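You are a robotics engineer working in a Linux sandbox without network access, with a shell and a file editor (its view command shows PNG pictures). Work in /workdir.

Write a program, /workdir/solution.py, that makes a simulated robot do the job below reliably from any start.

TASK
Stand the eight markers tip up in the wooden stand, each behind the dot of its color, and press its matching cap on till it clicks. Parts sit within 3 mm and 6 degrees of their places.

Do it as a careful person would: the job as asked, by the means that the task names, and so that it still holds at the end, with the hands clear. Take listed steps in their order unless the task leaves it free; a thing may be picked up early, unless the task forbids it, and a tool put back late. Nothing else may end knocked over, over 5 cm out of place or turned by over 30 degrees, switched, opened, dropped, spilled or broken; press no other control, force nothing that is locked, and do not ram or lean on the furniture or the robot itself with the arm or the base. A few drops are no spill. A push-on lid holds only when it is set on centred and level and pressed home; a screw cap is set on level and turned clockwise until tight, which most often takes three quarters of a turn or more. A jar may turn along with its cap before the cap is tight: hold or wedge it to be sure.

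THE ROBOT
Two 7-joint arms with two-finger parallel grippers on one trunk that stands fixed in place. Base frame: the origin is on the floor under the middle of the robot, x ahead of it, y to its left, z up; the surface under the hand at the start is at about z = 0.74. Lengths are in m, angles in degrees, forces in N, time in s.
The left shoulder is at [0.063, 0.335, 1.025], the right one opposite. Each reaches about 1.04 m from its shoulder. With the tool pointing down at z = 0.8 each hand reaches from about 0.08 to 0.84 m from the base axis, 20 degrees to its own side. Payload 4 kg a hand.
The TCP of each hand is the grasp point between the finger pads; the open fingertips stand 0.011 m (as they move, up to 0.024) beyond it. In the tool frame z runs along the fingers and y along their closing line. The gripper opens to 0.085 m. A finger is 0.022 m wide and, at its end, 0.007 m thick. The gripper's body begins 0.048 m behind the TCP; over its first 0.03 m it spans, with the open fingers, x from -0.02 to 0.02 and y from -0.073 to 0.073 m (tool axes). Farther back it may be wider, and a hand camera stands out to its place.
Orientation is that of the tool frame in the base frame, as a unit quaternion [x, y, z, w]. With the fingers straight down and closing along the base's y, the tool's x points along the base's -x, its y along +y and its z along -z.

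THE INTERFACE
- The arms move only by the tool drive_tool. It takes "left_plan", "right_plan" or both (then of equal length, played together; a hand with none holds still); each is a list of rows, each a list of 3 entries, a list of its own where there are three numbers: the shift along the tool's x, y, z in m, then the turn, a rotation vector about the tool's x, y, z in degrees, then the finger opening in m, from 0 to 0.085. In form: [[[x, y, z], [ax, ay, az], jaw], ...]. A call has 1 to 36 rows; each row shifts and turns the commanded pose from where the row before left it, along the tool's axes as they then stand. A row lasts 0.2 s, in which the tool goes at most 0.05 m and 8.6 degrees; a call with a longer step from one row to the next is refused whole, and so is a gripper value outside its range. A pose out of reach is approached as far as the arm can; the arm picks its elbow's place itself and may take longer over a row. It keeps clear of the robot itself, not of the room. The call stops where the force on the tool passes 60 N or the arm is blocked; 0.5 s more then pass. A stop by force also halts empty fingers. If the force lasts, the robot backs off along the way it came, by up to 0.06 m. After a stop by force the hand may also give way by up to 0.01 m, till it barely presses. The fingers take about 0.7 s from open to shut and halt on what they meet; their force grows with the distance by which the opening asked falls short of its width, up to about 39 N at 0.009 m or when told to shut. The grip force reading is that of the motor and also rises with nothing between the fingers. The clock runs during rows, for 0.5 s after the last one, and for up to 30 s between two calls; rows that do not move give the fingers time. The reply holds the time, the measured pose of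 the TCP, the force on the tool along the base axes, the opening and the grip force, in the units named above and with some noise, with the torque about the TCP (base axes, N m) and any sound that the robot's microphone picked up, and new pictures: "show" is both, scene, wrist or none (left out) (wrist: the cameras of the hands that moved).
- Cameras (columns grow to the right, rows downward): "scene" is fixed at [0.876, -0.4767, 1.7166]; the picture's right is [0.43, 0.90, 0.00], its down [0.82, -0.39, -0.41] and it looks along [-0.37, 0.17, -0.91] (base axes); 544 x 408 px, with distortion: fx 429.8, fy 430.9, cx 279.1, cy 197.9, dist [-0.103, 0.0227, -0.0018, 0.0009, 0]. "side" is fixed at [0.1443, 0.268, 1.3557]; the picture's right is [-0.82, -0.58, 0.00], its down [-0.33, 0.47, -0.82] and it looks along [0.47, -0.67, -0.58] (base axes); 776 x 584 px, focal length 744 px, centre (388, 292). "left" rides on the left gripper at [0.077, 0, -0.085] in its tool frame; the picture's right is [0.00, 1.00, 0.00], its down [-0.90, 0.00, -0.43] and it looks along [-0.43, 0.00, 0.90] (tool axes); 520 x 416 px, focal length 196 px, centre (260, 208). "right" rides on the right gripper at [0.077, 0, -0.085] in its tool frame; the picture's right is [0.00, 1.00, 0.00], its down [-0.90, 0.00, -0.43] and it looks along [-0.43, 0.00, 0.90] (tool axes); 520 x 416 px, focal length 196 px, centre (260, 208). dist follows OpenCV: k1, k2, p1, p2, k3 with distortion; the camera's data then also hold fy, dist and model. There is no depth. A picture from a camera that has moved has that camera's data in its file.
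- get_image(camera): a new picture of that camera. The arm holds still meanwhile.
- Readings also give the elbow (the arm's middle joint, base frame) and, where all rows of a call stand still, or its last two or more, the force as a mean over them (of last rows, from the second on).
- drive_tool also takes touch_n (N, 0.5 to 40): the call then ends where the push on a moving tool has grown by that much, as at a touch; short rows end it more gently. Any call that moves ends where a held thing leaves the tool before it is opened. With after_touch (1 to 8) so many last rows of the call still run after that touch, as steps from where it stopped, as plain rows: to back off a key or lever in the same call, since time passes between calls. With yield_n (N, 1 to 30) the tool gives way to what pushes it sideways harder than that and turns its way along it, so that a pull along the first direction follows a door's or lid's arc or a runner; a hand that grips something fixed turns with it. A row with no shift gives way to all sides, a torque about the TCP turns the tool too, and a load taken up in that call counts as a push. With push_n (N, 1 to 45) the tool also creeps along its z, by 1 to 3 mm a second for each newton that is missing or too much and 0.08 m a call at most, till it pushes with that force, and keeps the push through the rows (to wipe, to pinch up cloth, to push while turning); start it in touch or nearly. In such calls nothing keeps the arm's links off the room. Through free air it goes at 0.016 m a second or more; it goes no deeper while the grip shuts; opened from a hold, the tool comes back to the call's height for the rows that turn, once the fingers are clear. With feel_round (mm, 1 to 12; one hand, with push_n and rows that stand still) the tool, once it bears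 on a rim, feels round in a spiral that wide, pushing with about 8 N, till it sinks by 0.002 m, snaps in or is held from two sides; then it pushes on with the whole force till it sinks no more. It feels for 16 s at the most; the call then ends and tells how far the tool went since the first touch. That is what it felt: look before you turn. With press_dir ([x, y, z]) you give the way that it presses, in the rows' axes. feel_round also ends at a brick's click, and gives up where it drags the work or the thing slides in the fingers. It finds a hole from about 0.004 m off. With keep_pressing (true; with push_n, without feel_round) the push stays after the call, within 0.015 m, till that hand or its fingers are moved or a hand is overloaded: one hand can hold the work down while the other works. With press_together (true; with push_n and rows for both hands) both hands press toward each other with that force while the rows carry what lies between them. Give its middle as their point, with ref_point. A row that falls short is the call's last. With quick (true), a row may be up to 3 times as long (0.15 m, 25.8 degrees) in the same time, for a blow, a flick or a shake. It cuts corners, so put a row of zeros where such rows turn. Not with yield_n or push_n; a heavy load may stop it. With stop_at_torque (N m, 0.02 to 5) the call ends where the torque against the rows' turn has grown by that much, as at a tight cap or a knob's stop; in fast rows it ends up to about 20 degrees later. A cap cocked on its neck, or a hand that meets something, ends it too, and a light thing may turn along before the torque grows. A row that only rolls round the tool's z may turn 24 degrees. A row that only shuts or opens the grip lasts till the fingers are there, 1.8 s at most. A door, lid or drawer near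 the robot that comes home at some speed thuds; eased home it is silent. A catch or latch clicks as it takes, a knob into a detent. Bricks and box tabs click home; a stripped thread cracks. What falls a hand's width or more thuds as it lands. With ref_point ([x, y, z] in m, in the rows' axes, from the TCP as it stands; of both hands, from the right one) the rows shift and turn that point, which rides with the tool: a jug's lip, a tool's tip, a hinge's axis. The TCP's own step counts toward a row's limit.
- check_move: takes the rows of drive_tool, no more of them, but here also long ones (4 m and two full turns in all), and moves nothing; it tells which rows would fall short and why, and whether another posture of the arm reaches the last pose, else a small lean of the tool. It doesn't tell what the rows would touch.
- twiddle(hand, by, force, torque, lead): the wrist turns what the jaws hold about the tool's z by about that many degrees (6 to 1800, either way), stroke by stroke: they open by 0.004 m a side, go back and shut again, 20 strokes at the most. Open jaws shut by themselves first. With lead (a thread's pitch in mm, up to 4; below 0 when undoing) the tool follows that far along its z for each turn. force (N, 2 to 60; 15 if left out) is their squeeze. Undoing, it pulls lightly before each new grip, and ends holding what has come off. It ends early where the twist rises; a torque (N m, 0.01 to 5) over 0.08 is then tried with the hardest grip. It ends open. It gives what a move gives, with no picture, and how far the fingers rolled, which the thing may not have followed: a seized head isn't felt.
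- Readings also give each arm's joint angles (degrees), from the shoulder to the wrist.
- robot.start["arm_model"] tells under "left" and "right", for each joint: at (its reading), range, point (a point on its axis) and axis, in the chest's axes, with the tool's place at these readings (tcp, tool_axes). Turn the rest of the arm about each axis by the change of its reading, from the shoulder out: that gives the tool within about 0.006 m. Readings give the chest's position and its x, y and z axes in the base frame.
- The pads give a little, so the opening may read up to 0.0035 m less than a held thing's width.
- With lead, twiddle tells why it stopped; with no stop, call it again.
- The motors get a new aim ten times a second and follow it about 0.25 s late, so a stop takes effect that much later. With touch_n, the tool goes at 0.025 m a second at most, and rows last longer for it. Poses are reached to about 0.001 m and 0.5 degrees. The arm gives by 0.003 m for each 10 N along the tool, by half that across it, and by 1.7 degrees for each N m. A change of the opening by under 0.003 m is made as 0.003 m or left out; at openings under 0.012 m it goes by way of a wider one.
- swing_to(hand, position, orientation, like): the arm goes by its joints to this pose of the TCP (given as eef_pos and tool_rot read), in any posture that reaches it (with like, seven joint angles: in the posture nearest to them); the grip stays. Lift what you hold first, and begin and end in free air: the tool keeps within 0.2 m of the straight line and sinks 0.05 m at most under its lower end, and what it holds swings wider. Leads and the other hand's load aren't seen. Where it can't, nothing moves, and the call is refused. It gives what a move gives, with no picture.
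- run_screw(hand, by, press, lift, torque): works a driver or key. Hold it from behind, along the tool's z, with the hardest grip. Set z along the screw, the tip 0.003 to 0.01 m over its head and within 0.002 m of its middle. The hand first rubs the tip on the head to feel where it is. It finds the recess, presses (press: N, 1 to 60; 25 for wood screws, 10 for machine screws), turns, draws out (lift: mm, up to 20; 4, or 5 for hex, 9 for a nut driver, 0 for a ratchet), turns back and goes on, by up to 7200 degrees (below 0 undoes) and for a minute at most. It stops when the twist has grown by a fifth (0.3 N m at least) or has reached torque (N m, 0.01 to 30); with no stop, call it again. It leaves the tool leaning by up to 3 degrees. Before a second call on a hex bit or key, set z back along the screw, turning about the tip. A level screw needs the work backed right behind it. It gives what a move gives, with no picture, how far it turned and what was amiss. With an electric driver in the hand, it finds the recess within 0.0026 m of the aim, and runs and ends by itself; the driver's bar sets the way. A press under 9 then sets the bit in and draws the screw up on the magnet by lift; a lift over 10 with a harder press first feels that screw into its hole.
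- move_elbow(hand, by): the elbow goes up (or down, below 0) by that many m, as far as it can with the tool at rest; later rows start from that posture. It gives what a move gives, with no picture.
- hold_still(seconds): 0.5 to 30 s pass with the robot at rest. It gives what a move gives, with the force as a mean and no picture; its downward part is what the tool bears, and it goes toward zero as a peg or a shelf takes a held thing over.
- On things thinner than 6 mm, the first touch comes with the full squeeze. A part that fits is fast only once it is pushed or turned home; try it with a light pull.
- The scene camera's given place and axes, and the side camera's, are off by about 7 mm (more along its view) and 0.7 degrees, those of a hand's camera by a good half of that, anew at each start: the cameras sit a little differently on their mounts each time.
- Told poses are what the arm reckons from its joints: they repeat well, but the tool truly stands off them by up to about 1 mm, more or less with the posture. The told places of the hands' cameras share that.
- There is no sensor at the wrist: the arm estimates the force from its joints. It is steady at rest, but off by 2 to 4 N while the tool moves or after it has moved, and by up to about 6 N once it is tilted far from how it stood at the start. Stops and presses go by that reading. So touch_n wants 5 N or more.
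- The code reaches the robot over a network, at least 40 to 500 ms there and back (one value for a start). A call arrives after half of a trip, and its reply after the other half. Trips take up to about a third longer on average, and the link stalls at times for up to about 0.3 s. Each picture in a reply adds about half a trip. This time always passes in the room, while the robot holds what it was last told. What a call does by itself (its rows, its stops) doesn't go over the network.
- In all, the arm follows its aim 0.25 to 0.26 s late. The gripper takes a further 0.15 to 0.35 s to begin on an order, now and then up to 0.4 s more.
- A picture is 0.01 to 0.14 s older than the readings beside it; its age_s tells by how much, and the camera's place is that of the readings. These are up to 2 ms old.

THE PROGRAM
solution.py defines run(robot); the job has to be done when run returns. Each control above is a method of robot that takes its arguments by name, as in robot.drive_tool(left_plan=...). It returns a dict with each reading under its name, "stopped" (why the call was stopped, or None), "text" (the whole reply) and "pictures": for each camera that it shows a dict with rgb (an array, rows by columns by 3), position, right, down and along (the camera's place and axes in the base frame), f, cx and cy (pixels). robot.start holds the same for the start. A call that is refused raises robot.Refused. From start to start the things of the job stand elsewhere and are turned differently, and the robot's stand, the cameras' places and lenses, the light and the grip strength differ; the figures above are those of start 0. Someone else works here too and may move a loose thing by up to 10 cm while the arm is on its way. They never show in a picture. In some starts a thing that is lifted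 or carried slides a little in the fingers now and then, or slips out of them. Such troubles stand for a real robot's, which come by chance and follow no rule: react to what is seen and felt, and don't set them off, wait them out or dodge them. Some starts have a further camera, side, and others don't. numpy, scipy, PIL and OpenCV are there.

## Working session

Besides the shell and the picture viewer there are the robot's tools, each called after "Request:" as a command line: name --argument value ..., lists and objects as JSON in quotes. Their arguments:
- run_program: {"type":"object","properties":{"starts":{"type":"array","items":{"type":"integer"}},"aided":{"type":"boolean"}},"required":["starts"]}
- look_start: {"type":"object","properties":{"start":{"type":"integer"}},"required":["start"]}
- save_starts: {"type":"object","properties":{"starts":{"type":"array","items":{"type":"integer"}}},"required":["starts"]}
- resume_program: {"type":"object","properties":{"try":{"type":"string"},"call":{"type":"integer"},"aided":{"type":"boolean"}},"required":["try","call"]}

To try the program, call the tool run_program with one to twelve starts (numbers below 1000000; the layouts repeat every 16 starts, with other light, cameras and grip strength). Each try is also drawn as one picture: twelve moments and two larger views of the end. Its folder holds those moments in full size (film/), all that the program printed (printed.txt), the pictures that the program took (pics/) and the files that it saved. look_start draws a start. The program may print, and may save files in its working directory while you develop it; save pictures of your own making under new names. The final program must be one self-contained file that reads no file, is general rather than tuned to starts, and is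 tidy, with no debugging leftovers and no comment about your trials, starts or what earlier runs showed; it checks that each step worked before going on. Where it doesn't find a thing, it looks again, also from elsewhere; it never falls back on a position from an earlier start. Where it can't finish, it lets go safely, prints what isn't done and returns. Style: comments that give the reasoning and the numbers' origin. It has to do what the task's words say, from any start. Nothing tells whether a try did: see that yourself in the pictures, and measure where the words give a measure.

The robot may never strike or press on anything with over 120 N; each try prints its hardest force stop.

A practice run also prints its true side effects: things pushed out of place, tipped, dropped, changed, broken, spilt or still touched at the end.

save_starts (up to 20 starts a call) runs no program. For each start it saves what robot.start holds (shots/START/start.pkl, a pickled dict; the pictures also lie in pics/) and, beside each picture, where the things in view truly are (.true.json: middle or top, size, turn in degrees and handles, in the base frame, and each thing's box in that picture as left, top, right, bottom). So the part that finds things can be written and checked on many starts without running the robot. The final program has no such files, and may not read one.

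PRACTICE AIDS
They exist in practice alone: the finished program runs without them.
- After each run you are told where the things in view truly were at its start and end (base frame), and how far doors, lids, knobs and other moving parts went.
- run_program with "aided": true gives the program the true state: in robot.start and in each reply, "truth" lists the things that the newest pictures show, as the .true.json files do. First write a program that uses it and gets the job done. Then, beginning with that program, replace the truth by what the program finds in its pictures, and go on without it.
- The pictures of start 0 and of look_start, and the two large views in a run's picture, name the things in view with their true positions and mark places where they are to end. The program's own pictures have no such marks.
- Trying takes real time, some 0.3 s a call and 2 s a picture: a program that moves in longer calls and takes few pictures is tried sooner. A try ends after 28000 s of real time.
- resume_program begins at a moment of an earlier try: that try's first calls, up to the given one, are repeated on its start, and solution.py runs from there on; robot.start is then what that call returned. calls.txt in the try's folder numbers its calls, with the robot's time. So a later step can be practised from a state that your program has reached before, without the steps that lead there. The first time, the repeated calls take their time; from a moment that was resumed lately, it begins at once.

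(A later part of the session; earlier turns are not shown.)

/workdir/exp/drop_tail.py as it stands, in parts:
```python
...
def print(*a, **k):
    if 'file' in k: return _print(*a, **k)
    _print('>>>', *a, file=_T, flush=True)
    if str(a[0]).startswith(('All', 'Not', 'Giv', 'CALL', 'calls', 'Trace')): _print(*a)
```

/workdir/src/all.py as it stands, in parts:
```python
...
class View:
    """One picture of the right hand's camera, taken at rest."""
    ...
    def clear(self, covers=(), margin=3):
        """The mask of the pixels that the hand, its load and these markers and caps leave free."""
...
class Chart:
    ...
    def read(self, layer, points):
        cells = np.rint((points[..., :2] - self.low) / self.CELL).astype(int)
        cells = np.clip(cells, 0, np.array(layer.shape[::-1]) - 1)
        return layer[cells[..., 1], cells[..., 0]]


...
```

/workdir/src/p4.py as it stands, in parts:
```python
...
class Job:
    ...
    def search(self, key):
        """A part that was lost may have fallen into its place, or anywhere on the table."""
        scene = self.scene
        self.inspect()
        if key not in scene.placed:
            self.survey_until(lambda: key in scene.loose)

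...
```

Request:
run_program --starts '[100,101,102,103,104,105,106,107]' --aided true

```text
start 100: the program ran to its end; ended at 1528 s after 844 calls; force stops 0; side effects: none; picture: runs/014_start100/film.png
truly, at the start (base frame, m): marker stand middle [0.511, -0.369, 0.756], turned -77.0 degrees; red marker middle [0.593, -0.108, 0.76], turned -90.0 degrees; orange marker middle [0.593, -0.611, 0.76], turned -90.0 degrees; yellow marker middle [0.593, -0.014, 0.76], turned -90.0 degrees; green marker middle [0.593, -0.155, 0.76], turned -90.0 degrees; blue marker middle [0.593, -0.658, 0.76], turned -90.0 degrees; purple marker middle [0.593, -0.061, 0.76], turned -90.0 degrees; brown marker middle [0.593, -0.705, 0.76], turned -90.0 degrees; black marker middle [0.593, -0.564, 0.76], turned -90.0 degrees; red marker cap middle [0.625, -0.406, 0.759], turned -121.0 degrees; orange marker cap middle [0.605, -0.235, 0.749], turned -91.0 degrees; yellow marker cap middle [0.625, -0.309, 0.759], turned -80.0 degrees; green marker cap middle [0.751, -0.542, 0.749], turned -180.0 degrees; blue marker cap middle [0.696, -0.223, 0.759], turned -54.0 degrees; purple marker cap middle [0.614, -0.512, 0.759], turned -93.0 degrees; brown marker cap middle [0.649, -0.237, 0.759], turned -62.0 degrees
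truly, at the end (base frame, m): marker stand middle [0.511, -0.369, 0.756], turned -77.0 degrees; red marker middle [0.49, -0.245, 0.807], turned -38.0 degrees; orange marker middle [0.927, -0.618, 0.748], turned -2.0 degrees; yellow marker middle [0.507, -0.314, 0.807], turned -21.0 degrees; green marker middle [0.515, -0.35, 0.807], turned -48.0 degrees; blue marker middle [0.523, -0.385, 0.807], turned -45.0 degrees; purple marker middle [0.531, -0.42, 0.807], turned -40.0 degrees; brown marker middle [0.539, -0.455, 0.807], turned -19.0 degrees; black marker middle [0.547, -0.49, 0.807], turned -21.0 degrees; red marker cap middle [0.49, -0.245, 0.86], turned -134.0 degrees; orange marker cap middle [0.34, -0.619, 0.759], turned -14.0 degrees; yellow marker cap middle [0.507, -0.314, 0.86], turned -78.0 degrees; green marker cap middle [0.515, -0.35, 0.86], turned 32.0 degrees; blue marker cap middle [0.523, -0.385, 0.86], turned -83.0 degrees; purple marker cap middle [0.531, -0.42, 0.86], turned -122.0 degrees; brown marker cap middle [0.539, -0.455, 0.86], turned -76.0 degrees
Not done: the orange marker is not in its place; the orange cap is not in its place
calls [844, 204] real 1252 cpu 78

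start 101: the program ran to its end; ended at 1621 s after 899 calls; force stops 0; side effects: none; picture: runs/014_start101/film.png
truly, at the start (base frame, m): marker stand middle [0.617, -0.376, 0.756], turned -92.0 degrees; red marker middle [0.693, -0.108, 0.76], turned -90.0 degrees; orange marker middle [0.693, -0.611, 0.76], turned -90.0 degrees; yellow marker middle [0.693, -0.014, 0.76], turned -90.0 degrees; green marker middle [0.693, -0.155, 0.76], turned -90.0 degrees; blue marker middle [0.693, -0.658, 0.76], turned -90.0 degrees; purple marker middle [0.693, -0.061, 0.76], turned -90.0 degrees; brown marker middle [0.693, -0.705, 0.76], turned -90.0 degrees; black marker middle [0.693, -0.564, 0.76], turned -90.0 degrees; red marker cap middle [0.72, -0.311, 0.759], turned -64.0 degrees; orange marker cap middle [0.702, -0.219, 0.759], turned -108.0 degrees; yellow marker cap middle [0.741, -0.432, 0.759], turned -84.0 degrees; green marker cap middle [0.778, -0.561, 0.759], turned -91.0 degrees; blue marker cap middle [0.756, -0.224, 0.759], turned -101.0 degrees; purple marker cap middle [0.763, -0.493, 0.749], turned -137.0 degrees; brown marker cap middle [0.719, -0.378, 0.759], turned -126.0 degrees
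truly, at the end (base frame, m): marker stand middle [0.617, -0.376, 0.756], turned -92.0 degrees; red marker middle [0.63, -0.251, 0.807], turned -139.0 degrees; orange marker middle [0.629, -0.286, 0.807], turned -21.0 degrees; yellow marker middle [0.627, -0.322, 0.807], turned -34.0 degrees; green marker middle [0.626, -0.358, 0.807], turned -36.0 degrees; blue marker middle [0.624, -0.395, 0.807], turned -40.0 degrees; purple marker middle [0.623, -0.431, 0.807], turned -34.0 degrees; brown marker middle [0.839, -0.732, 0.748], turned -149.0 degrees; black marker middle [0.62, -0.502, 0.807], turned -94.0 degrees; red marker cap middle [0.63, -0.251, 0.86], turned -94.0 degrees; orange marker cap middle [0.629, -0.286, 0.86], turned -108.0 degrees; yellow marker cap middle [0.627, -0.322, 0.86], turned -108.0 degrees; green marker cap middle [0.626, -0.358, 0.86], turned -161.0 degrees; blue marker cap middle [0.624, -0.395, 0.86], turned -115.0 degrees; purple marker cap middle [0.623, -0.431, 0.86], turned 116.0 degrees; brown marker cap middle [0.719, -0.378, 0.759], turned -126.0 degrees
Not done: the brown marker is not in its place; the brown cap is not in its place
calls [899, 211] real 1322 cpu 74

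start 102: the program ran to its end; ended at 1749 s after 1010 calls; force stops 0; side effects: none; picture: runs/014_start102/film.png
truly, at the start (base frame, m): marker stand middle [0.576, -0.339, 0.756], turned -90.0 degrees; red marker middle [0.593, -0.108, 0.76], turned -90.0 degrees; orange marker middle [0.593, -0.611, 0.76], turned -90.0 degrees; yellow marker middle [0.593, -0.014, 0.76], turned -90.0 degrees; green marker middle [0.593, -0.155, 0.76], turned -90.0 degrees; blue marker middle [0.593, -0.658, 0.76], turned -90.0 degrees; purple marker middle [0.593, -0.061, 0.76], turned -90.0 degrees; brown marker middle [0.593, -0.705, 0.76], turned -90.0 degrees; black marker middle [0.593, -0.564, 0.76], turned -90.0 degrees; red marker cap middle [0.684, -0.434, 0.749], turned -45.0 degrees; orange marker cap middle [0.662, -0.247, 0.759], turned -101.0 degrees; yellow marker cap middle [0.711, -0.383, 0.759], turned -110.0 degrees; green marker cap middle [0.611, -0.521, 0.749], turned 174.0 degrees; blue marker cap middle [0.682, -0.158, 0.759], turned -116.0 degrees; purple marker cap middle [0.664, -0.509, 0.759], turned -121.0 degrees; brown marker cap middle [0.705, -0.34, 0.759], turned -118.0 degrees
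truly, at the end (base frame, m): marker stand middle [0.576, -0.339, 0.756], turned -90.0 degrees; red marker middle [0.584, -0.213, 0.807], turned -55.0 degrees; orange marker middle [0.242, -0.157, 0.748], turned 2.0 degrees; yellow marker middle [0.584, -0.285, 0.807], turned 103.0 degrees; green marker middle [0.584, -0.321, 0.807], turned -48.0 degrees; blue marker middle [0.584, -0.357, 0.807], turned 72.0 degrees; purple marker middle [0.584, -0.394, 0.807], turned -31.0 degrees; brown marker middle [0.584, -0.429, 0.807], turned 11.0 degrees; black marker middle [0.584, -0.465, 0.807], turned -66.0 degrees; red marker cap middle [0.584, -0.213, 0.86], turned -44.0 degrees; orange marker cap middle [0.662, -0.247, 0.759], turned -101.0 degrees; yellow marker cap middle [0.631, -0.306, 0.749], turned 33.0 degrees; green marker cap middle [0.584, -0.321, 0.86], turned -88.0 degrees; blue marker cap middle [0.584, -0.357, 0.86], turned -132.0 degrees; purple marker cap middle [0.584, -0.394, 0.86], turned -122.0 degrees; brown marker cap middle [0.69, -0.253, 0.749], turned 116.0 degrees
Not done: the orange marker is not in its place; the orange cap is not in its place; the yellow cap is not in its place; the brown cap is not in its place
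calls [1010, 256] real 1406 cpu 107

start 103: the program ran to its end; ended at 1299 s after 748 calls; force stops 0; side effects: none; picture: runs/014_start103/film.png
truly, at the start (base frame, m): marker stand middle [0.555, -0.338, 0.756], turned -93.0 degrees; red marker middle [0.593, -0.108, 0.76], turned -90.0 degrees; orange marker middle [0.593, -0.611, 0.76], turned -90.0 degrees; yellow marker middle [0.593, -0.014, 0.76], turned -90.0 degrees; green marker middle [0.593, -0.155, 0.76], turned -90.0 degrees; blue marker middle [0.593, -0.658, 0.76], turned -90.0 degrees; purple marker middle [0.593, -0.061, 0.76], turned -90.0 degrees; brown marker middle [0.593, -0.705, 0.76], turned -90.0 degrees; black marker middle [0.593, -0.564, 0.76], turned -90.0 degrees; red marker cap middle [0.694, -0.424, 0.759], turned -95.0 degrees; orange marker cap middle [0.726, -0.248, 0.749], turned 80.0 degrees; yellow marker cap middle [0.63, -0.244, 0.749], turned 3.0 degrees; green marker cap middle [0.639, -0.434, 0.759], turned -105.0 degrees; blue marker cap middle [0.721, -0.165, 0.759], turned -84.0 degrees; purple marker cap middle [0.636, -0.503, 0.759], turned -83.0 degrees; brown marker cap middle [0.712, -0.343, 0.759], turned -96.0 degrees
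truly, at the end (base frame, m): marker stand middle [0.472, -0.337, 0.756], turned -95.0 degrees; red marker middle [0.491, -0.212, 0.807], turned -31.0 degrees; orange marker middle [0.487, -0.248, 0.807], turned -17.0 degrees; yellow marker middle [0.484, -0.284, 0.807], turned -18.0 degrees; green marker middle [0.481, -0.32, 0.807], turned -46.0 degrees; blue marker middle [0.478, -0.355, 0.807], turned -94.0 degrees; purple marker middle [0.474, -0.391, 0.807], turned -36.0 degrees; brown marker middle [0.471, -0.428, 0.807], turned -35.0 degrees; black marker middle [0.508, -0.499, 0.748], turned -70.0 degrees; red marker cap middle [0.491, -0.212, 0.86], turned -126.0 degrees; orange marker cap middle [0.487, -0.248, 0.86], turned -97.0 degrees; yellow marker cap middle [0.484, -0.284, 0.86], turned -97.0 degrees; green marker cap middle [0.481, -0.32, 0.86], turned -120.0 degrees; blue marker cap middle [0.478, -0.355, 0.86], turned -117.0 degrees; purple marker cap middle [0.474, -0.391, 0.86], turned -83.0 degrees; brown marker cap middle [0.471, -0.428, 0.86], turned -104.0 degrees
Not done: the black marker is not in its place; the black cap is not in its place
calls [748, 177] real 1105 cpu 64

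start 104: the program ran to its end; ended at 2630 s after 1228 calls; force stops 0; side effects: none; picture: runs/014_start104/film.png
truly, at the start (base frame, m): marker stand middle [0.531, -0.352, 0.756], turned 85.0 degrees; red marker middle [0.593, -0.108, 0.76], turned -90.0 degrees; orange marker middle [0.593, -0.611, 0.76], turned -90.0 degrees; yellow marker middle [0.593, -0.014, 0.76], turned -90.0 degrees; green marker middle [0.593, -0.155, 0.76], turned -90.0 degrees; blue marker middle [0.593, -0.658, 0.76], turned -90.0 degrees; purple marker middle [0.593, -0.061, 0.76], turned -90.0 degrees; brown marker middle [0.593, -0.705, 0.76], turned -90.0 degrees; black marker middle [0.593, -0.564, 0.76], turned -90.0 degrees; red marker cap middle [0.608, -0.484, 0.759], turned -66.0 degrees; orange marker cap middle [0.614, -0.361, 0.749], turned -80.0 degrees; yellow marker cap middle [0.702, -0.345, 0.749], turned 94.0 degrees; green marker cap middle [0.683, -0.54, 0.759], turned -68.0 degrees; blue marker cap middle [0.741, -0.194, 0.759], turned -63.0 degrees; purple marker cap middle [0.688, -0.47, 0.749], turned -77.0 degrees; brown marker cap middle [0.638, -0.281, 0.759], turned -60.0 degrees
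truly, at the end (base frame, m): marker stand middle [0.457, -0.39, 0.756], turned 84.0 degrees; red marker middle [0.436, -0.515, 0.807], turned -69.0 degrees; orange marker middle [0.44, -0.478, 0.807], turned -65.0 degrees; yellow marker middle [0.443, -0.442, 0.807], turned -63.0 degrees; green marker middle [0.447, -0.407, 0.807], turned -34.0 degrees; blue marker middle [0.451, -0.371, 0.807], turned -19.0 degrees; purple marker middle [0.454, -0.335, 0.807], turned -72.0 degrees; brown marker middle [0.458, -0.3, 0.807], turned -44.0 degrees; black marker middle [0.461, -0.264, 0.807], turned -1.0 degrees; red marker cap middle [0.556, -0.539, 0.749], turned -95.0 degrees; orange marker cap middle [0.44, -0.478, 0.86], turned 62.0 degrees; yellow marker cap middle [0.443, -0.442, 0.86], turned -108.0 degrees; green marker cap middle [0.358, -0.101, 0.749], turned -180.0 degrees; blue marker cap middle [0.592, -0.13, 0.755], turned -4.0 degrees; purple marker cap middle [0.454, -0.335, 0.86], turned -75.0 degrees; brown marker cap middle [0.458, -0.3, 0.86], turned -75.0 degrees
Not done: the red cap is not in its place; the green cap is not in its place; the blue cap is not in its place
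calls [1228, 256] real 1793 cpu 103

start 105: the program ran to its end; ended at 1737 s after 965 calls; force stops 0; side effects: marker yellow on the floor; picture: runs/014_start105/film.png
truly, at the start (base frame, m): marker stand middle [0.56, -0.408, 0.756], turned -88.0 degrees; red marker middle [0.643, -0.158, 0.76], turned -90.0 degrees; orange marker middle [0.643, -0.661, 0.76], turned -90.0 degrees; yellow marker middle [0.643, -0.064, 0.76], turned -90.0 degrees; green marker middle [0.643, -0.205, 0.76], turned -90.0 degrees; blue marker middle [0.643, -0.708, 0.76], turned -90.0 degrees; purple marker middle [0.643, -0.111, 0.76], turned -90.0 degrees; brown marker middle [0.643, -0.755, 0.76], turned -90.0 degrees; black marker middle [0.643, -0.614, 0.76], turned -90.0 degrees; red marker cap middle [0.728, -0.484, 0.759], turned -110.0 degrees; orange marker cap middle [0.67, -0.303, 0.759], turned -90.0 degrees; yellow marker cap middle [0.634, -0.362, 0.759], turned -89.0 degrees; green marker cap middle [0.668, -0.495, 0.759], turned -73.0 degrees; blue marker cap middle [0.749, -0.209, 0.759], turned -117.0 degrees; purple marker cap middle [0.634, -0.417, 0.759], turned -97.0 degrees; brown marker cap middle [0.709, -0.367, 0.759], turned -94.0 degrees
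truly, at the end (base frame, m): marker stand middle [0.56, -0.408, 0.756], turned -88.0 degrees; red marker middle [0.564, -0.282, 0.807], turned -18.0 degrees; orange marker middle [0.566, -0.318, 0.807], turned -51.0 degrees; yellow marker middle [0.214, 0.465, 0.008], turned 141.0 degrees; green marker middle [0.568, -0.39, 0.807], turned -43.0 degrees; blue marker middle [0.569, -0.426, 0.807], turned -32.0 degrees; purple marker middle [0.57, -0.462, 0.807], turned 36.0 degrees; brown marker middle [0.571, -0.498, 0.807], turned -34.0 degrees; black marker middle [0.572, -0.533, 0.807], turned 161.0 degrees; red marker cap middle [0.564, -0.282, 0.86], turned -105.0 degrees; orange marker cap middle [0.566, -0.318, 0.86], turned -105.0 degrees; yellow marker cap middle [0.619, -0.346, 0.749], turned -137.0 degrees; green marker cap middle [0.568, -0.39, 0.86], turned -88.0 degrees; blue marker cap middle [0.569, -0.426, 0.86], turned -149.0 degrees; purple marker cap middle [0.57, -0.462, 0.86], turned -30.0 degrees; brown marker cap middle [0.571, -0.498, 0.86], turned -134.0 degrees
Not done: the yellow marker is not in its place; the yellow cap is not in its place
calls [965, 235] real 1430 cpu 86

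start 106: the program ran to its end; ended at 1721 s after 955 calls; force stops 0; side effects: none; picture: runs/014_start106/film.png
truly, at the start (base frame, m): marker stand middle [0.519, -0.375, 0.756], turned -75.0 degrees; red marker middle [0.593, -0.108, 0.76], turned -90.0 degrees; orange marker middle [0.593, -0.611, 0.76], turned -90.0 degrees; yellow marker middle [0.593, -0.014, 0.76], turned -90.0 degrees; green marker middle [0.593, -0.155, 0.76], turned -90.0 degrees; blue marker middle [0.593, -0.658, 0.76], turned -90.0 degrees; purple marker middle [0.593, -0.061, 0.76], turned -90.0 degrees; brown marker middle [0.593, -0.705, 0.76], turned -90.0 degrees; black marker middle [0.593, -0.564, 0.76], turned -90.0 degrees; red marker cap middle [0.622, -0.329, 0.759], turned -91.0 degrees; orange marker cap middle [0.727, -0.217, 0.759], turned -89.0 degrees; yellow marker cap middle [0.72, -0.393, 0.749], turned 172.0 degrees; green marker cap middle [0.64, -0.423, 0.759], turned -119.0 degrees; blue marker cap middle [0.7, -0.169, 0.749], turned 143.0 degrees; purple marker cap middle [0.714, -0.447, 0.759], turned -110.0 degrees; brown marker cap middle [0.697, -0.282, 0.759], turned -105.0 degrees
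truly, at the end (base frame, m): marker stand middle [0.518, -0.372, 0.756], turned -75.0 degrees; red marker middle [0.494, -0.248, 0.807], turned -86.0 degrees; orange marker middle [0.341, -0.42, 0.748], turned 0.0 degrees; yellow marker middle [0.512, -0.318, 0.807], turned -19.0 degrees; green marker middle [0.522, -0.353, 0.807], turned -26.0 degrees; blue marker middle [0.53, -0.388, 0.807], turned -33.0 degrees; purple marker middle [0.54, -0.423, 0.807], turned 94.0 degrees; brown marker middle [0.549, -0.457, 0.807], turned -65.0 degrees; black marker middle [0.558, -0.492, 0.807], turned -60.0 degrees; red marker cap middle [0.494, -0.248, 0.86], turned -107.0 degrees; orange marker cap middle [0.727, -0.217, 0.759], turned -89.0 degrees; yellow marker cap middle [0.512, -0.318, 0.86], turned 55.0 degrees; green marker cap middle [0.522, -0.353, 0.86], turned -133.0 degrees; blue marker cap middle [0.53, -0.388, 0.86], turned -45.0 degrees; purple marker cap middle [0.54, -0.423, 0.86], turned -124.0 degrees; brown marker cap middle [0.549, -0.457, 0.86], turned -179.0 degrees
Not done: the orange marker is not in its place; the orange cap is not in its place
calls [955, 212] real 1410 cpu 89

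start 107: the program ran to its end; ended at 1971 s after 1104 calls; force stops 0; side effects: none; picture: runs/014_start107/film.png
truly, at the start (base frame, m): marker stand middle [0.522, -0.376, 0.756], turned -100.0 degrees; red marker middle [0.593, -0.108, 0.76], turned -90.0 degrees; orange marker middle [0.593, -0.611, 0.76], turned -90.0 degrees; yellow marker middle [0.593, -0.014, 0.76], turned -90.0 degrees; green marker middle [0.593, -0.155, 0.76], turned -90.0 degrees; blue marker middle [0.593, -0.658, 0.76], turned -90.0 degrees; purple marker middle [0.593, -0.061, 0.76], turned -90.0 degrees; brown marker middle [0.593, -0.705, 0.76], turned -90.0 degrees; black marker middle [0.593, -0.564, 0.76], turned -90.0 degrees; red marker cap middle [0.683, -0.437, 0.759], turned -81.0 degrees; orange marker cap middle [0.666, -0.207, 0.749], turned 111.0 degrees; yellow marker cap middle [0.611, -0.384, 0.749], turned -107.0 degrees; green marker cap middle [0.619, -0.463, 0.759], turned -83.0 degrees; blue marker cap middle [0.681, -0.143, 0.749], turned -26.0 degrees; purple marker cap middle [0.66, -0.528, 0.759], turned -64.0 degrees; brown marker cap middle [0.642, -0.295, 0.749], turned 34.0 degrees
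truly, at the end (base frame, m): marker stand middle [0.523, -0.376, 0.756], turned -100.0 degrees; red marker middle [0.553, -0.253, 0.807], turned -16.0 degrees; orange marker middle [0.547, -0.289, 0.807], turned -19.0 degrees; yellow marker middle [0.54, -0.324, 0.807], turned -45.0 degrees; green marker middle [0.534, -0.36, 0.807], turned -40.0 degrees; blue marker middle [0.527, -0.395, 0.807], turned -33.0 degrees; purple marker middle [0.521, -0.43, 0.807], turned -64.0 degrees; brown marker middle [0.514, -0.466, 0.807], turned 49.0 degrees; black marker middle [0.508, -0.501, 0.807], turned -34.0 degrees; red marker cap middle [0.553, -0.253, 0.86], turned -81.0 degrees; orange marker cap middle [0.509, -0.354, 0.791], turned -89.0 degrees; yellow marker cap middle [0.594, -0.364, 0.759], turned -85.0 degrees; green marker cap middle [0.534, -0.36, 0.86], turned -113.0 degrees; blue marker cap middle [0.527, -0.395, 0.86], turned 150.0 degrees; purple marker cap middle [0.521, -0.43, 0.86], turned -64.0 degrees; brown marker cap middle [0.514, -0.466, 0.86], turned -93.0 degrees
Not done: the orange cap is not in its place; the yellow cap is not in its place
calls [1104, 306] real 1537 cpu 146
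```

```bash
cd /workdir && cat > exp/drops.py <<'E'
import glob,re,sys,collections
for run in sorted(glob.glob('runs/'+sys.argv[1])):
    L=open(run+'/trace.txt').read().split('\n'); print('==',run[5:]); seen=set(); cnt=collections.Counter(); 
    def flush():
        if cnt: print('      ',dict(cnt)); cnt.clear()
    for i,l in enumerate(L):
        if l.startswith('DROP'):
            flush()
            m=re.match(r'DROP <(\w+ \w+).*P\(\[(.*?)\]',l); n=m.group(1)
            nxt=next((x for x in L[i:] if re.search(r'find -> .*\[%s,%s\]$'%tuple(n.split()[::-1]),x)),'')
            print(' DROP',n,re.sub(r'\.\d*','',' '.join(m.group(2).split())),'=>',re.sub(r'\s+',' ',re.sub(r'<\w+ \w+ |find -> |\[View(\d+).*',r'\1',nxt))[:100])
        m=re.match(r'\s+MISS (\w+ \w+) (\[.*?\] tilt \d+) (.*)',l)
        if m and m.group(1,2) not in seen and not (m.group(1),m.group(2)[:12]) in seen:
            seen.add((m.group(1),m.group(2)[:12])); print('    MISS',m.group(1),m.group(2),re.sub(r'\s+',' ',m.group(3))[:70])
        m=re.match(r'>>> (\w+ \w+): (.*)',l)
        if m and 'slipped' not in l and not l.startswith('>>> Not'): cnt[m.group(1)+': '+m.group(2)[:22]]+=1
    flush()
E
python3 exp/drops.py '014_*'
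```

```text
== 014_start100
       {'orange cap: it is gone': 1}
 DROP green cap 483 -455 829 =>  [ 427.5 -444.5 748.7] [ 0.923 -0.384 0. ] q0.97> err [ 0.5 0.5 -0.3] tilt 90 33
 DROP orange marker 591 -611 830 =>  [ 593. -614.2 764.2] [ 0.993 0.109 -0.053] q0.84> err [ 0. -0.2 1.2] tilt 96 53
 DROP orange marker 589 -615 924 =>  [ 929.3 -618.6 747.7] [-0.032 -0.999 0. ] q0.85> err [ 2.3 -0.6 -0.3] tilt 90 62
       {'orange marker: no room for the hand': 7}
 DROP blue marker 514 -401 966 => 
 DROP purple marker 591 -61 874 =>  [583.3 -61.7 759.8] [ 1. -0.007 0.011] q0.88> err [ 1.3 0.3 -0.2] tilt 90 101
 DROP brown marker 524 -631 918 =>  [ 500.9 -641.2 753.5] [0.991 0.119 0.065] q0.86> err [ 0.9 -0.2 -0.5] tilt 84 117
 DROP brown marker 496 -641 897 =>  [ 500.2 -639. 753.6] [0.987 0.12 0.106] q0.78> err [ 0.2 0. -0.4] tilt 84 125
       {'orange marker: no room for the hand': 18}
== 014_start101
       {'purple cap: it is not as it was': 1}
 DROP red marker 527 -316 821 =>  [ 534.7 -295.6 748.1] [0.547 0.837 0. ] q0.78> err [-0.3 -0.6 0.1] tilt 90 22
 DROP blue marker 504 -423 969 =>  [ 516.9 -384. 748.1] [0.111 0.994 0. ] q0.75> err [-0.1 -1. 0.1] tilt 90 59
 DROP brown marker 658 -649 930 =>  [ 834.3 -733. 754. ] [-0.527 0.849 0.032] q0.92> err [-4.7 -1. 6. ] tilt 90 80
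    MISS brown marker [0.839, -0.732, 0.748] tilt 90 <brown marker [ 834.3 -733. 754. ] [-0.527 0.849 0.032] q0.92>
       {'brown marker: no room for the hand': 8}
 DROP black marker 610 -519 967 =>  [ 431.1 -452.1 748.1] [-0.792 -0.61 0. ] q0.85> err [ 0.1 -0.1 0.1] tilt 90 101
 DROP yellow cap 741 -433 878 =>  [ 766.8 -445.1 749.1] [-0.913 0.408 0. ] q0.89> err [-1.2 -0.1 0.1] tilt 90 135
 DROP yellow cap 637 -415 923 =>  [ 734.6 -431.5 749.1] [ 0.925 -0.381 0. ] q0.81> err [0.6 0.5 0.1] tilt 90 144
 DROP yellow cap 563 -408 917 =>  [ 438.7 -519.4 749.1] [0.257 0.966 0. ] q0.88> err [-1.3 -0.4 0.1] tilt 90 151
       {'brown marker: no room for the hand': 18}
== 014_start102
 DROP orange marker 550 -294 970 =>  [ 239.3 -156.2 748. ] [-0.037 0.999 0. ] q0.79> err [-2.7 0.8 -0. ] tilt 90 36
       {'orange marker: no room for the hand': 8}
 DROP yellow marker 579 -303 969 =>  [ 291.2 -222.1 748. ] [-0.396 -0.918 0. ] q0.85> err [-1.8 0.9 -0. ] tilt 90 57
 DROP blue marker 589 -657 918 =>  [ 568.5 -658.4 759.8] [ 1. 0.022 -0.018] q0.91> err [-1.5 0.6 0.8] tilt 92 80
 DROP brown marker 575 -445 969 =>  [ 675.7 -372.3 748. ] [0.305 0.952 0. ] q0.84> err [-1.3 -0.3 -0. ] tilt 90 104
 DROP brown marker 635 -390 920 =>  [ 629.9 -371.2 748. ] [0.248 0.969 0. ] q0.73> err [-1.1 -0.2 -0. ] tilt 90 113
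       {'brown marker: no room for the hand': 7}
 DROP yellow cap 687 -364 944 =>  [ 630.7 -305.1 749. ] [-0.507 0.862 0. ] q0.81> err [-1.3 0.9 -0. ] tilt 90 144
       {'yellow cap: no room for the hand': 26, 'black cap: no room for the hand': 3, 'orange marker: no room for the hand': 18, 'brown cap: no room for the hand': 18}
== 014_start103
 DROP orange marker 488 -268 966 => 
 DROP blue marker 590 -657 828 =>  [ 593.2 -658.7 759.4] [ 1. 0.001 -0.003] q0.89> err [ 0.2 0.3 -0.6] tilt 90 64
 DROP black marker 532 -540 917 =>  [ 507.9 -499.4 747.5] [0.938 0.346 0. ] q0.84> err [-0.1 -0.4 -0.5] tilt 90 93
       {'black marker: no room for the hand': 8}
 DROP blue cap 721 -165 900 =>  [ 748.5 -167.5 758.5] [0. 0. 1.] q0.88> err [-0.5 0.5 -0.5] tilt 0 132
       {'black marker: no room for the hand': 18}
== 014_start104
 DROP purple cap 688 -467 820 =>  [ 677.2 -418.7 749.1] [ 0.285 -0.958 0. ] q0.94> err [1.2 1.3 0.1] tilt 90 36
 DROP purple marker 590 -60 852 =>  [592.6 -61.1 760.3] [1. 0.002 0.002] q0.83> err [-0.4 0.9 0.3] tilt 90 64
 DROP yellow marker 589 -13 874 =>  [580.1 -13.9 759.7] [ 1. -0.004 -0.005] q0.86> err [-0.9 0.1 -0.3] tilt 90 94
 DROP blue cap 564 -299 944 =>  None 138
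    MISS blue cap [0.592, -0.13, 0.755] tilt 90 None
    MISS orange cap [0.3, -0.621, 0.759] tilt 180 <orange cap [ 452.8 -484.1 769.1] [0.93 0.366 0. ] q0.82>
       {'blue cap: no room for the hand': 8}
 DROP green cap 683 -541 878 =>  [ 702.9 -545.3 749.1] [-0.933 0.36 0. ] q0.87> err [0.9 0.7 0.1] tilt 90 162
 DROP green cap 700 -544 923 =>  [ 661.9 -520.2 749.1] [-0.814 0.581 0. ] q0.94> err [-0.1 0.8 0.1] tilt 90 171
       {'green cap: the arm fell short': 7, 'orange cap: it is not as it was': 1, 'orange cap: the arm fell short': 3}
 DROP red cap 540 -497 944 => 
       {'red cap: the arm fell short': 26, 'wooden stand: the arm fell short': 18, 'blue cap: no room for the hand': 14, 'blue cap: the arm fell short': 4, 'green cap: the arm fell short': 18}
== 014_start105
 DROP black cap 674 -414 820 =>  [ 700.1 -418.9 749.3] [-0.695 0.719 0. ] q0.97> 15
 DROP yellow marker 521 -268 918 =>  None 43
    MISS yellow marker [0.214, 0.465, 0.008] tilt 90 None
       {'yellow marker: it is nowhere to be se': 1}
 DROP purple marker 560 -476 970 =>  [ 661.2 -374.1 748.3] [0.743 0.669 0. ] q0.90> err [-0.8 -0.1 0.3] tilt 90 78
 DROP black marker 521 -521 918 =>  [ 472.4 -470.4 748.3] [-0.509 0.861 0. ] q0.93> err [-0.6 -0.4 0.3] tilt 90 101
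 DROP red cap 657 -398 943 =>  [ 660.2 -376.6 749.3] [0.112 0.994 0. ] q0.84> err [-0.8 -0.6 0.3] tilt 90 115
 DROP blue cap 657 -320 943 =>  [ 740.2 -563.8 749.3] [ 0.999 -0.033 0. ] q0.93> err [0.2 0.2 0.3] tilt 90 146
 DROP blue cap 566 -468 923 =>  [ 643.6 -455.9 749.3] [-0.357 0.934 0. ] q0.87> err [-0.4 -0.9 0.3] tilt 90 155
       {'yellow marker: it is nowhere to be se': 2}
== 014_start106
 DROP yellow cap 546 -425 819 =>  [ 575.6 -418.9 759. ] [0. 0. 1.] q0.71> err [-1.4 0.1 0. ] tilt 0 15
       {'yellow cap: no room for the hand': 2}
 DROP red marker 494 -269 872 =>  [ 595.9 -215.2 748. ] [-0.874 0.486 0. ] q0.80> err [-0.1 -0.2 0. ] tilt 90 38
 DROP red marker 598 -217 820 =>  [ 595.7 -215.7 748. ] [-0.88 0.475 0. ] q0.81> err [-0.3 -0.7 0. ] tilt 90 46
 DROP red marker 499 -268 872 =>  [ 628.8 -269.7 748. ] [0.645 0.764 0. ] q0.81> err [-1.2 -0.7 0. ] tilt 90 61
 DROP red marker 499 -269 870 => 
 DROP orange marker 483 -319 970 =>  [ 682.8 -281.2 748. ] [0.399 0.917 0. ] q0.78> err [-1.2 -0.2 0. ] tilt 90 77
       {'orange marker: no room for the hand': 8}
 DROP purple marker 589 -62 895 =>  [586.9 -87. 761.2] [1. 0.025 0.005] q0.82> err [-1.1 0. 1.2] tilt 90 117
       {'orange marker: no room for the hand': 18}
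== 014_start107
 DROP yellow cap 609 -386 823 =>  [ 616.3 -368.8 759.2] [0. 0. 1.] q0.67> err [1.3 1.2 0.2] tilt 180 21
       {'blue cap: it is not as it was': 1}
 DROP blue cap 681 -208 820 =>  [ 710.2 -188.5 749.2] [ 0.459 -0.889 0. ] q0.94> err [0.2 0.5 0.2] tilt 90 30
 DROP brown marker 590 -705 874 =>  [ 584.4 -705.2 760.3] [1. 0.006 0.002] q0.90> err [-0.6 -0.2 0.3] tilt 90 92
 DROP orange cap 509 -355 944 =>  None 119
    MISS orange cap [0.509, -0.354, 0.791] tilt 0 None
       {'orange cap: no room for the hand': 8, 'yellow cap: it is not as it was': 1}
 DROP yellow cap 619 -355 845 =>  [ 593.2 -363.1 759.2] [0. 0. 1.] q0.64> err [-0.8 0.9 0.2] tilt 180 148
       {'yellow cap: it is gone': 4, 'yellow cap: it is not as it was': 3}
 DROP black cap 508 -502 943 => 
    MISS yellow cap [0.594, -0.364, 0.759] tilt 180 <yellow cap [ 520.7 -333.1 769.2] [-0.376 0.927 0. ] q0.64>
       {'orange cap: no room for the hand': 18, 'yellow cap: no room for the hand': 5, 'yellow cap: it is not as it was': 3, 'yellow cap: it is gone': 9, 'yellow cap: the arm fell short': 1}
```

```bash
cd /workdir; n=$(grep -n -m1 'fell short' runs/014_start104/trace.txt | cut -d: -f1); sed -n "$((n-22)),$((n+14))p" runs/014_start104/trace.txt | grep -v is_seated | cut -c1-190; echo; grep -n -B3 -A1 'stand has moved' runs/014_start10[34]/trace.txt | cut -c1-170 | head -20; for s in 103 104; do grep -n 'find_stand' runs/014_start$s/trace.txt | head -3 | cut -c1-150; done
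```

```text
   find -> None  [View171,View172,View173,View174][cap,blue]
   read_table -> None [(array([ 0.7532, -0.224 ,  0.7401]), array([ 0.7332, -0.64  ,  0.7401]))] table 0.7401493467432457 mount [-0.001  -0.0017 -0.0016  0.0081  0.0058 -0.0091] ['black', 'b
   MISS blue cap [0.592, -0.13, 0.755] tilt 90 <blue cap [ 457.5 -367.3  749.1] [ 0.972 -0.237  0.   ] q0.67>
take #745 [cap,green]
   choose -> G(144,0,0) 
   go P([ 661.9 -520.2  915.7] [144.5   0.    0. ]) -> None J[6, 63, 73, 54, -58, 93, 9] t1648.3
   find -> <green cap [ 661.6 -519.7  749.1] [-0.817  0.577  0.   ] q0.93> err [-0.4  1.3  0.1] tilt 90 [View176][cap,green]
   go P([ 661.6 -519.7  820.6] [144.8   0.    0. ]) -> None J[8, 69, 71, 61, -63, 84, 14] t1652.4
   find -> <green cap [ 661.3 -519.8  749.1] [-0.813  0.582  0.   ] q0.93> err [-0.7  1.2  0.1] tilt 90 [View177][cap,green]
      #754 t1661.2 [0.6613, -0.5192, 0.7644] F [0.7, -1.4, 1.8] w 0.0319 
   lower_to P([ 661.3 -519.8  765.6] [144.4   0.    0. ]) -> -0.0012 
put_down #756
   choose -> [[ 0.36   -0.1     0.7401],90,0] 
   go P([360.  -99.6 819.8] [90.   0.3  0. ]) -> None J[86, 72, 97, 119, -71, 87, -57] t1672.4
   grip View178 <green cap [ 0.5  0.  15.4] [-1.    -0.     0.005] q0.93> -> <green cap [ 0.7 -0.1 14.9] [-1.     0.    -0.004] q0.90> err [-0.3  0.8  0.2] tilt 90
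      #761 t1678.1 [0.3602, -0.0993, 0.7645] F [-0.2, -0.8, 2.9] w 0.018 
   lower_to P([359.9 -99.3 763.8] [90.  -0.2  0. ]) -> 0.0007 
take #763 [cap,green]
find_mouth #763 [cap,green]
   go P([ 360.4 -127.2  849.3] [90.2 20.   0. ]) -> None J[72, 59, 94, 130, -75, 90, -33] t1684.6
   find -> <green cap [358.8 -99.9 749.6] [ 0.001  1.    -0.003] q0.94> err [0.8 1.1 0.6] tilt 90 [View179][cap,green]
   end_brightness -> 0.41782427 
>>> green cap: the arm fell short
recover #767
survey_until #768 <function Job.recover.<locals>.<lambda> at 0x7fdb695734c0>
   go P([ 636.   -16.3 1000. ] [90.  0.  0.]) -> None J[41, 60, 63, 28, -53, 105, -105] t1696.4
   go P([ 660. -145. 1000.] [90.  0.  0.]) -> None J[35, 56, 65, 42, -50, 101, -87] t1700.4
   go P([ 660. -330. 1000.] [90.  0.  0.]) -> None J[24, 53, 68, 53, -48, 97, -65] t1704.7
   go P([ 660. -515. 1000.] [90.  0.  0.]) -> None J[1, 55, 64, 42, -49, 100, -53] t1709.0
   go P([ 636.  -645.2 1000. ] [90.  0.  0.]) -> None J[-17, 59, 61, 29, -51, 104, -48] t1713.1
   find_stand -> <wood stand [ 457.1 -389.4  771.9] [-0.995  0.101  0.   ] q0.99> err [ 0.1  0.6 -0.1] tilt 0 [View180,View181,View182,View183]
   find -> <red cap [ 608.8 -483.6  759.1] [0. 0. 1.] q0.92> err [0.8 0.4 0.1] tilt 0 [View180,View181,View182,View183][cap,red]
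   find -> <orange cap [ 300.1 -620.9  759.1] [0. 0. 1.] q0.82> err [0.1 0.1 0.1] tilt 180 [View180,View181,View182,View183][cap,orange]
   find -> <yellow cap [ 303.  -697.8  759.7] [0.    0.001 1.   ] q0.92> err [3.  0.2 0.7] tilt 0 [View180,View181,View182,View183][cap,yellow]
   find -> <green cap [ 359.2 -100.4  749.6] [-0.006  1.    -0.003] q0.89> err [1.2 0.6 0.6] tilt 90 [View180,View181,View182,View183][cap,green]
   find -> None  [View180,View181,View182,View183][cap,blue]
   read_table -> None [(array([ 0.7531, -0.224 ,  0.7401]), array([ 0.7351, -0.642 ,  0.7401]))] table 0.7401493467432457 mount [-0.001  -0.0017 -0.0016  0.0081  0.0058 -0.0091] ['black', 'b

6:   find_stand -> <wood stand [ 553.9 -338.2  778.5] [ 0.999 -0.044  0.   ] q0.98> err [-1.1 -0.2  6.5] tilt 0 [View1,View2,View3,View4]
18:   find_stand -> <wood stand [ 470.3 -337.6  778.2] [ 0.996 -0.087  0.   ] q0.93> err [-0.7  0.4  6.2] tilt 0 [View12,View13,View14,View15]
53:   find_stand -> <wood stand [ 472.1 -337.8  771.8] [ 0.996 -0.09   0.   ] q0.99> err [ 1.1  0.2 -0.2] tilt 0 [View24]
6:   find_stand -> <wood stand [ 531.8 -347.   772.6] [-0.997  0.079  0.   ] q0.72> err [0.8 5.  0.6] tilt 0 [View1,View2,View3,View4]
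18:   find_stand -> <wood stand [ 456.9 -385.3  772. ] [-0.995  0.102  0.   ] q0.76> err [-0.1  4.7 -0. ] tilt 0 [View12,View13,View14,View15]
53:   find_stand -> <wood stand [ 457.  -389.3  771.6] [-0.995  0.103  0.   ] q0.99> err [ 0.   0.7 -0.4] tilt 0 [View25]
```

```bash
cd /workdir && n=$(grep -n -m1 'orange marker: no room' runs/014_start106/trace.txt | cut -d: -f1); sed -n "$((n-22)),$((n+3))p" runs/014_start106/trace.txt | grep -v is_seated | cut -c1-170; grep 'MISS\|read_table' runs/014_start106/trace.txt | cut -c1-150 | tail -3
```

```text
   go P([ 550. -145. 1000.] [90.  0.  0.]) -> None J[54, 44, 70, 74, -40, 88, -80] t649.6
   go P([ 550. -330. 1000.] [90.  0.  0.]) -> None J[38, 39, 70, 82, -37, 84, -59] t653.1
   go P([ 550. -515. 1000.] [90.  0.  0.]) -> None J[11, 42, 65, 74, -38, 86, -40] t656.6
   go P([ 550. -700. 1000.] [90.  0.  0.]) -> None J[-18, 52, 58, 48, -42, 96, -33] t660.1
   find_stand -> <wood stand [ 517.7 -371.7  772.4] [0.967 0.254 0.   ] q0.98> err [-1.3  0.3  0.4] tilt 0 [View77,View78,View79,View80]
   find -> <orange marker [ 682.8 -281.2  748. ] [0.399 0.917 0.   ] q0.78> err [-1.2 -0.2  0. ] tilt 90 [View77,View78,View79,View80][marker,orange]
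   find -> <yellow marker [591.8 -14.3 761.1] [ 1.     0.001 -0.006] q0.80> err [-1.2 -0.3  1.1] tilt 90 [View77,View78,View79,View80][marker,yellow]
   find -> <green marker [ 591.8 -156.1  760.7] [ 1.    -0.001  0.001] q0.86> err [-1.2 -0.1  0.7] tilt 90 [View77,View78,View79,View80][marker,green]
   find -> <blue marker [ 591.6 -657.6  760. ] [ 1.    -0.001  0.002] q0.92> err [-1.4  0.4  0. ] tilt 90 [View77,View78,View79,View80][marker,blue]
   find -> <purple marker [591.6 -61.4 760.9] [ 1.    -0.002 -0.001] q0.80> err [-1.4 -0.4  0.9] tilt 90 [View77,View78,View79,View80][marker,purple]
   find -> <brown marker [ 591.5 -704.7  759.6] [ 1.    -0.002  0.003] q0.81> err [-1.5  0.3 -0.4] tilt 90 [View77,View78,View79,View80][marker,brown]
   find -> <black marker [ 591.6 -563.5  759.8] [ 1.    -0.     0.009] q0.89> err [-1.4  0.5 -0.2] tilt 90 [View77,View78,View79,View80][marker,black]
   find -> <red cap [ 621.  -330.6  759. ] [0. 0. 1.] q0.93> err [-1.   0.4  0. ] tilt 0 [View77,View78,View79,View80][cap,red]
   find -> <orange cap [ 726.  -217.8  759. ] [0. 0. 1.] q0.96> err [-1.  -0.8  0. ] tilt 0 [View77,View78,View79,View80][cap,orange]
   find -> <yellow cap [ 361.7 -639.7  759.1] [0.001 0.002 1.   ] q0.94> err [-0.3  1.3  0.1] tilt 0 [View77,View78,View79,View80][cap,yellow]
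   find -> <green cap [ 638.8 -423.3  759. ] [0. 0. 1.] q0.82> err [-1.2 -0.3  0. ] tilt 0 [View77,View78,View79,View80][cap,green]
   find -> <blue cap [ 340.2 -558.9  758.9] [-0.001  0.001  1.   ] q0.90> err [ 0.2  0.1 -0.1] tilt 0 [View77,View78,View79,View80][cap,blue]
   find -> <purple cap [ 712.  -446.8  759. ] [0. 0. 1.] q0.96> err [-2.   0.2  0. ] tilt 0 [View77,View78,View79,View80][cap,purple]
   find -> <brown cap [ 701.3 -284.9  759. ] [0. 0. 1.] q0.80> err [-1.7  0.1  0. ] tilt 0 [View77,View78,View79,View80][cap,brown]
   find -> <black cap [ 631.5 -372.7  759. ] [0. 0. 1.] q0.59>  [View77,View78,View79,View80][cap,black]
   read_table -> None [(array([ 0.7637, -0.13  ,  0.74  ]), array([ 0.7977, -0.544 ,  0.74  ]))] table 0.7400082913287128 mount [-0.0014  0.0008 -0.0056  0.0018 -0.0043 -
take #327 [marker,orange]
>>> orange marker: no room for the hand
recover #327
take #328 [marker,orange]
>>> orange marker: no room for the hand
   read_table -> None [(array([ 0.7636, -0.13  ,  0.74  ]), array([ 0.7956, -0.544 ,  0.74  ]))] table 0.7400082913287128 mount [-0.0014  0.0008 -0.00
   read_table -> None [(array([ 0.7637, -0.128 ,  0.74  ]), array([ 0.7957, -0.544 ,  0.74  ]))] table 0.7400082913287128 mount [-0.0014  0.0008 -0.00
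   read_table -> None [(array([ 0.7656, -0.128 ,  0.74  ]), array([ 0.7956, -0.544 ,  0.74  ]))] table 0.7400082913287128 mount [-0.0014  0.0008 -0.00
```

```bash
cd /workdir && grep -n -A8 'find_mouth.*orange' runs/014_start104/trace.txt | grep -E 'find_m|end_b|find ->|>>>' | cut -c1-150 | head -12; cat > exp/mouth.py <<'E'
import glob,re,sys
for run in sorted(glob.glob('runs/01[1-9]_*')+glob.glob('runs/02*')):
    L=open(run+'/trace.txt').read().split('\n'); o=[]
    for i,l in enumerate(L):
        if l.startswith('find_mouth'):
            v=[float(x.split('->')[1]) for x in L[i+1:i+7] if 'end_brightness' in x]
            if len(v)==2: o.append('%s %.2f/%.2f'%(l.split(',')[1][:3],*v)+('!!' if max(v)/min(v)<1.3 else ''))
    print(run[5:],*o,sep='  ')
E
python3 exp/mouth.py
```

```text
44:find_mouth #45 [cap,orange]
46-   find -> <orange cap [ 614.3 -358.4  749.1] [-0.171  0.985  0.   ] q0.96> err [0.3 2.6 0.1] tilt 90 [View23][cap,orange]
47-   end_brightness -> 0.41030866 
49-   find -> <orange cap [ 613.7 -358.8  749.1] [-0.173  0.985  0.   ] q0.97> err [-0.3  2.2  0.1] tilt 90 [View24][cap,orange]
50-   end_brightness -> 0.41783273 
1015:find_mouth #861 [cap,orange]
1017-   find -> <orange cap [ 299.2 -379.8  749.5] [ 0.003  1.    -0.002] q0.97> err [ 1.2 -0.8  0.5] tilt 90 [View204][cap,orange]
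1018-   end_brightness -> 0.22556956 
1019->>> orange cap: the arm fell short
1022:find_mouth #866 [cap,orange]
1024-   find -> <orange cap [ 299.  -380.   749.5] [-0.     1.    -0.002] q0.93> err [ 1.  -1.   0.5] tilt 90 [View205][cap,orange]
1025-   end_brightness -> 0.20055135 
011_start1  ora 0.46/0.33
011_start2  ora 0.25/0.63  pur 0.38/0.31!!
011_start3  gre 0.22/0.49  blu 0.44/0.29  bro 0.19/0.44
011_start4  ora 0.54/0.34  gre 0.42/0.23
011_start5  pur 0.43/0.31
011_start6  red 0.43/0.34!!  red 0.41/0.27  gre 0.18/0.46
011_start7  ora 0.28/0.64  yel 0.30/0.62
011_start8  ora 0.47/0.31  yel 0.27/0.53  pur 0.41/0.29
012_start16  red 0.45/0.30  pur 0.40/0.28
012_start20  ora 0.49/0.34  gre 0.41/0.29
012_start21  pur 0.44/0.28
012_start25  bla 0.08/0.41
012_start26  yel 0.32/0.64  blu 0.43/0.30
012_start27  ora 0.26/0.54  yel 0.46/0.29  blu 0.42/0.29  bro 0.14/0.45
012_start28
012_start29  pur 0.41/0.26
012_start30  gre 0.44/0.27  blu 0.43/0.32
012_start31
013_start32  red 0.43/0.30  pur 0.20/0.48
013_start33  ora 0.50/0.39!!
013_start34  ora 0.25/0.56  pur 0.37/0.30!!
013_start35  gre 0.19/0.52  blu 0.44/0.27  bro 0.21/0.47
013_start38  red 0.40/0.31!!  gre 0.40/0.28
013_start39  ora 0.36/0.72  yel 0.62/0.42
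013_start40  ora 0.51/0.42!!  yel 0.32/0.61  pur 0.40/0.34!!
013_start45  pur 0.38/0.29!!
014_start100  ora 0.48/0.36  ora 0.50/0.32  gre 0.21/0.49
014_start101  pur 0.43/0.28  yel 0.34/0.58
014_start102  red 0.40/0.35!!  gre 0.40/0.34!!
014_start103  ora 0.29/0.62  yel 0.24/0.66
014_start104  ora 0.41/0.42!!  yel 0.22/0.57  pur 0.16/0.48  ora 0.21/0.58
014_start105  bla 0.07/0.39  red 0.23/0.49  blu 0.28/0.48  pur 0.44/0.27
014_start106  blu 0.42/0.35!!
014_start107  ora 0.31/0.54  blu 0.22/0.49  bro 0.17/0.43
```

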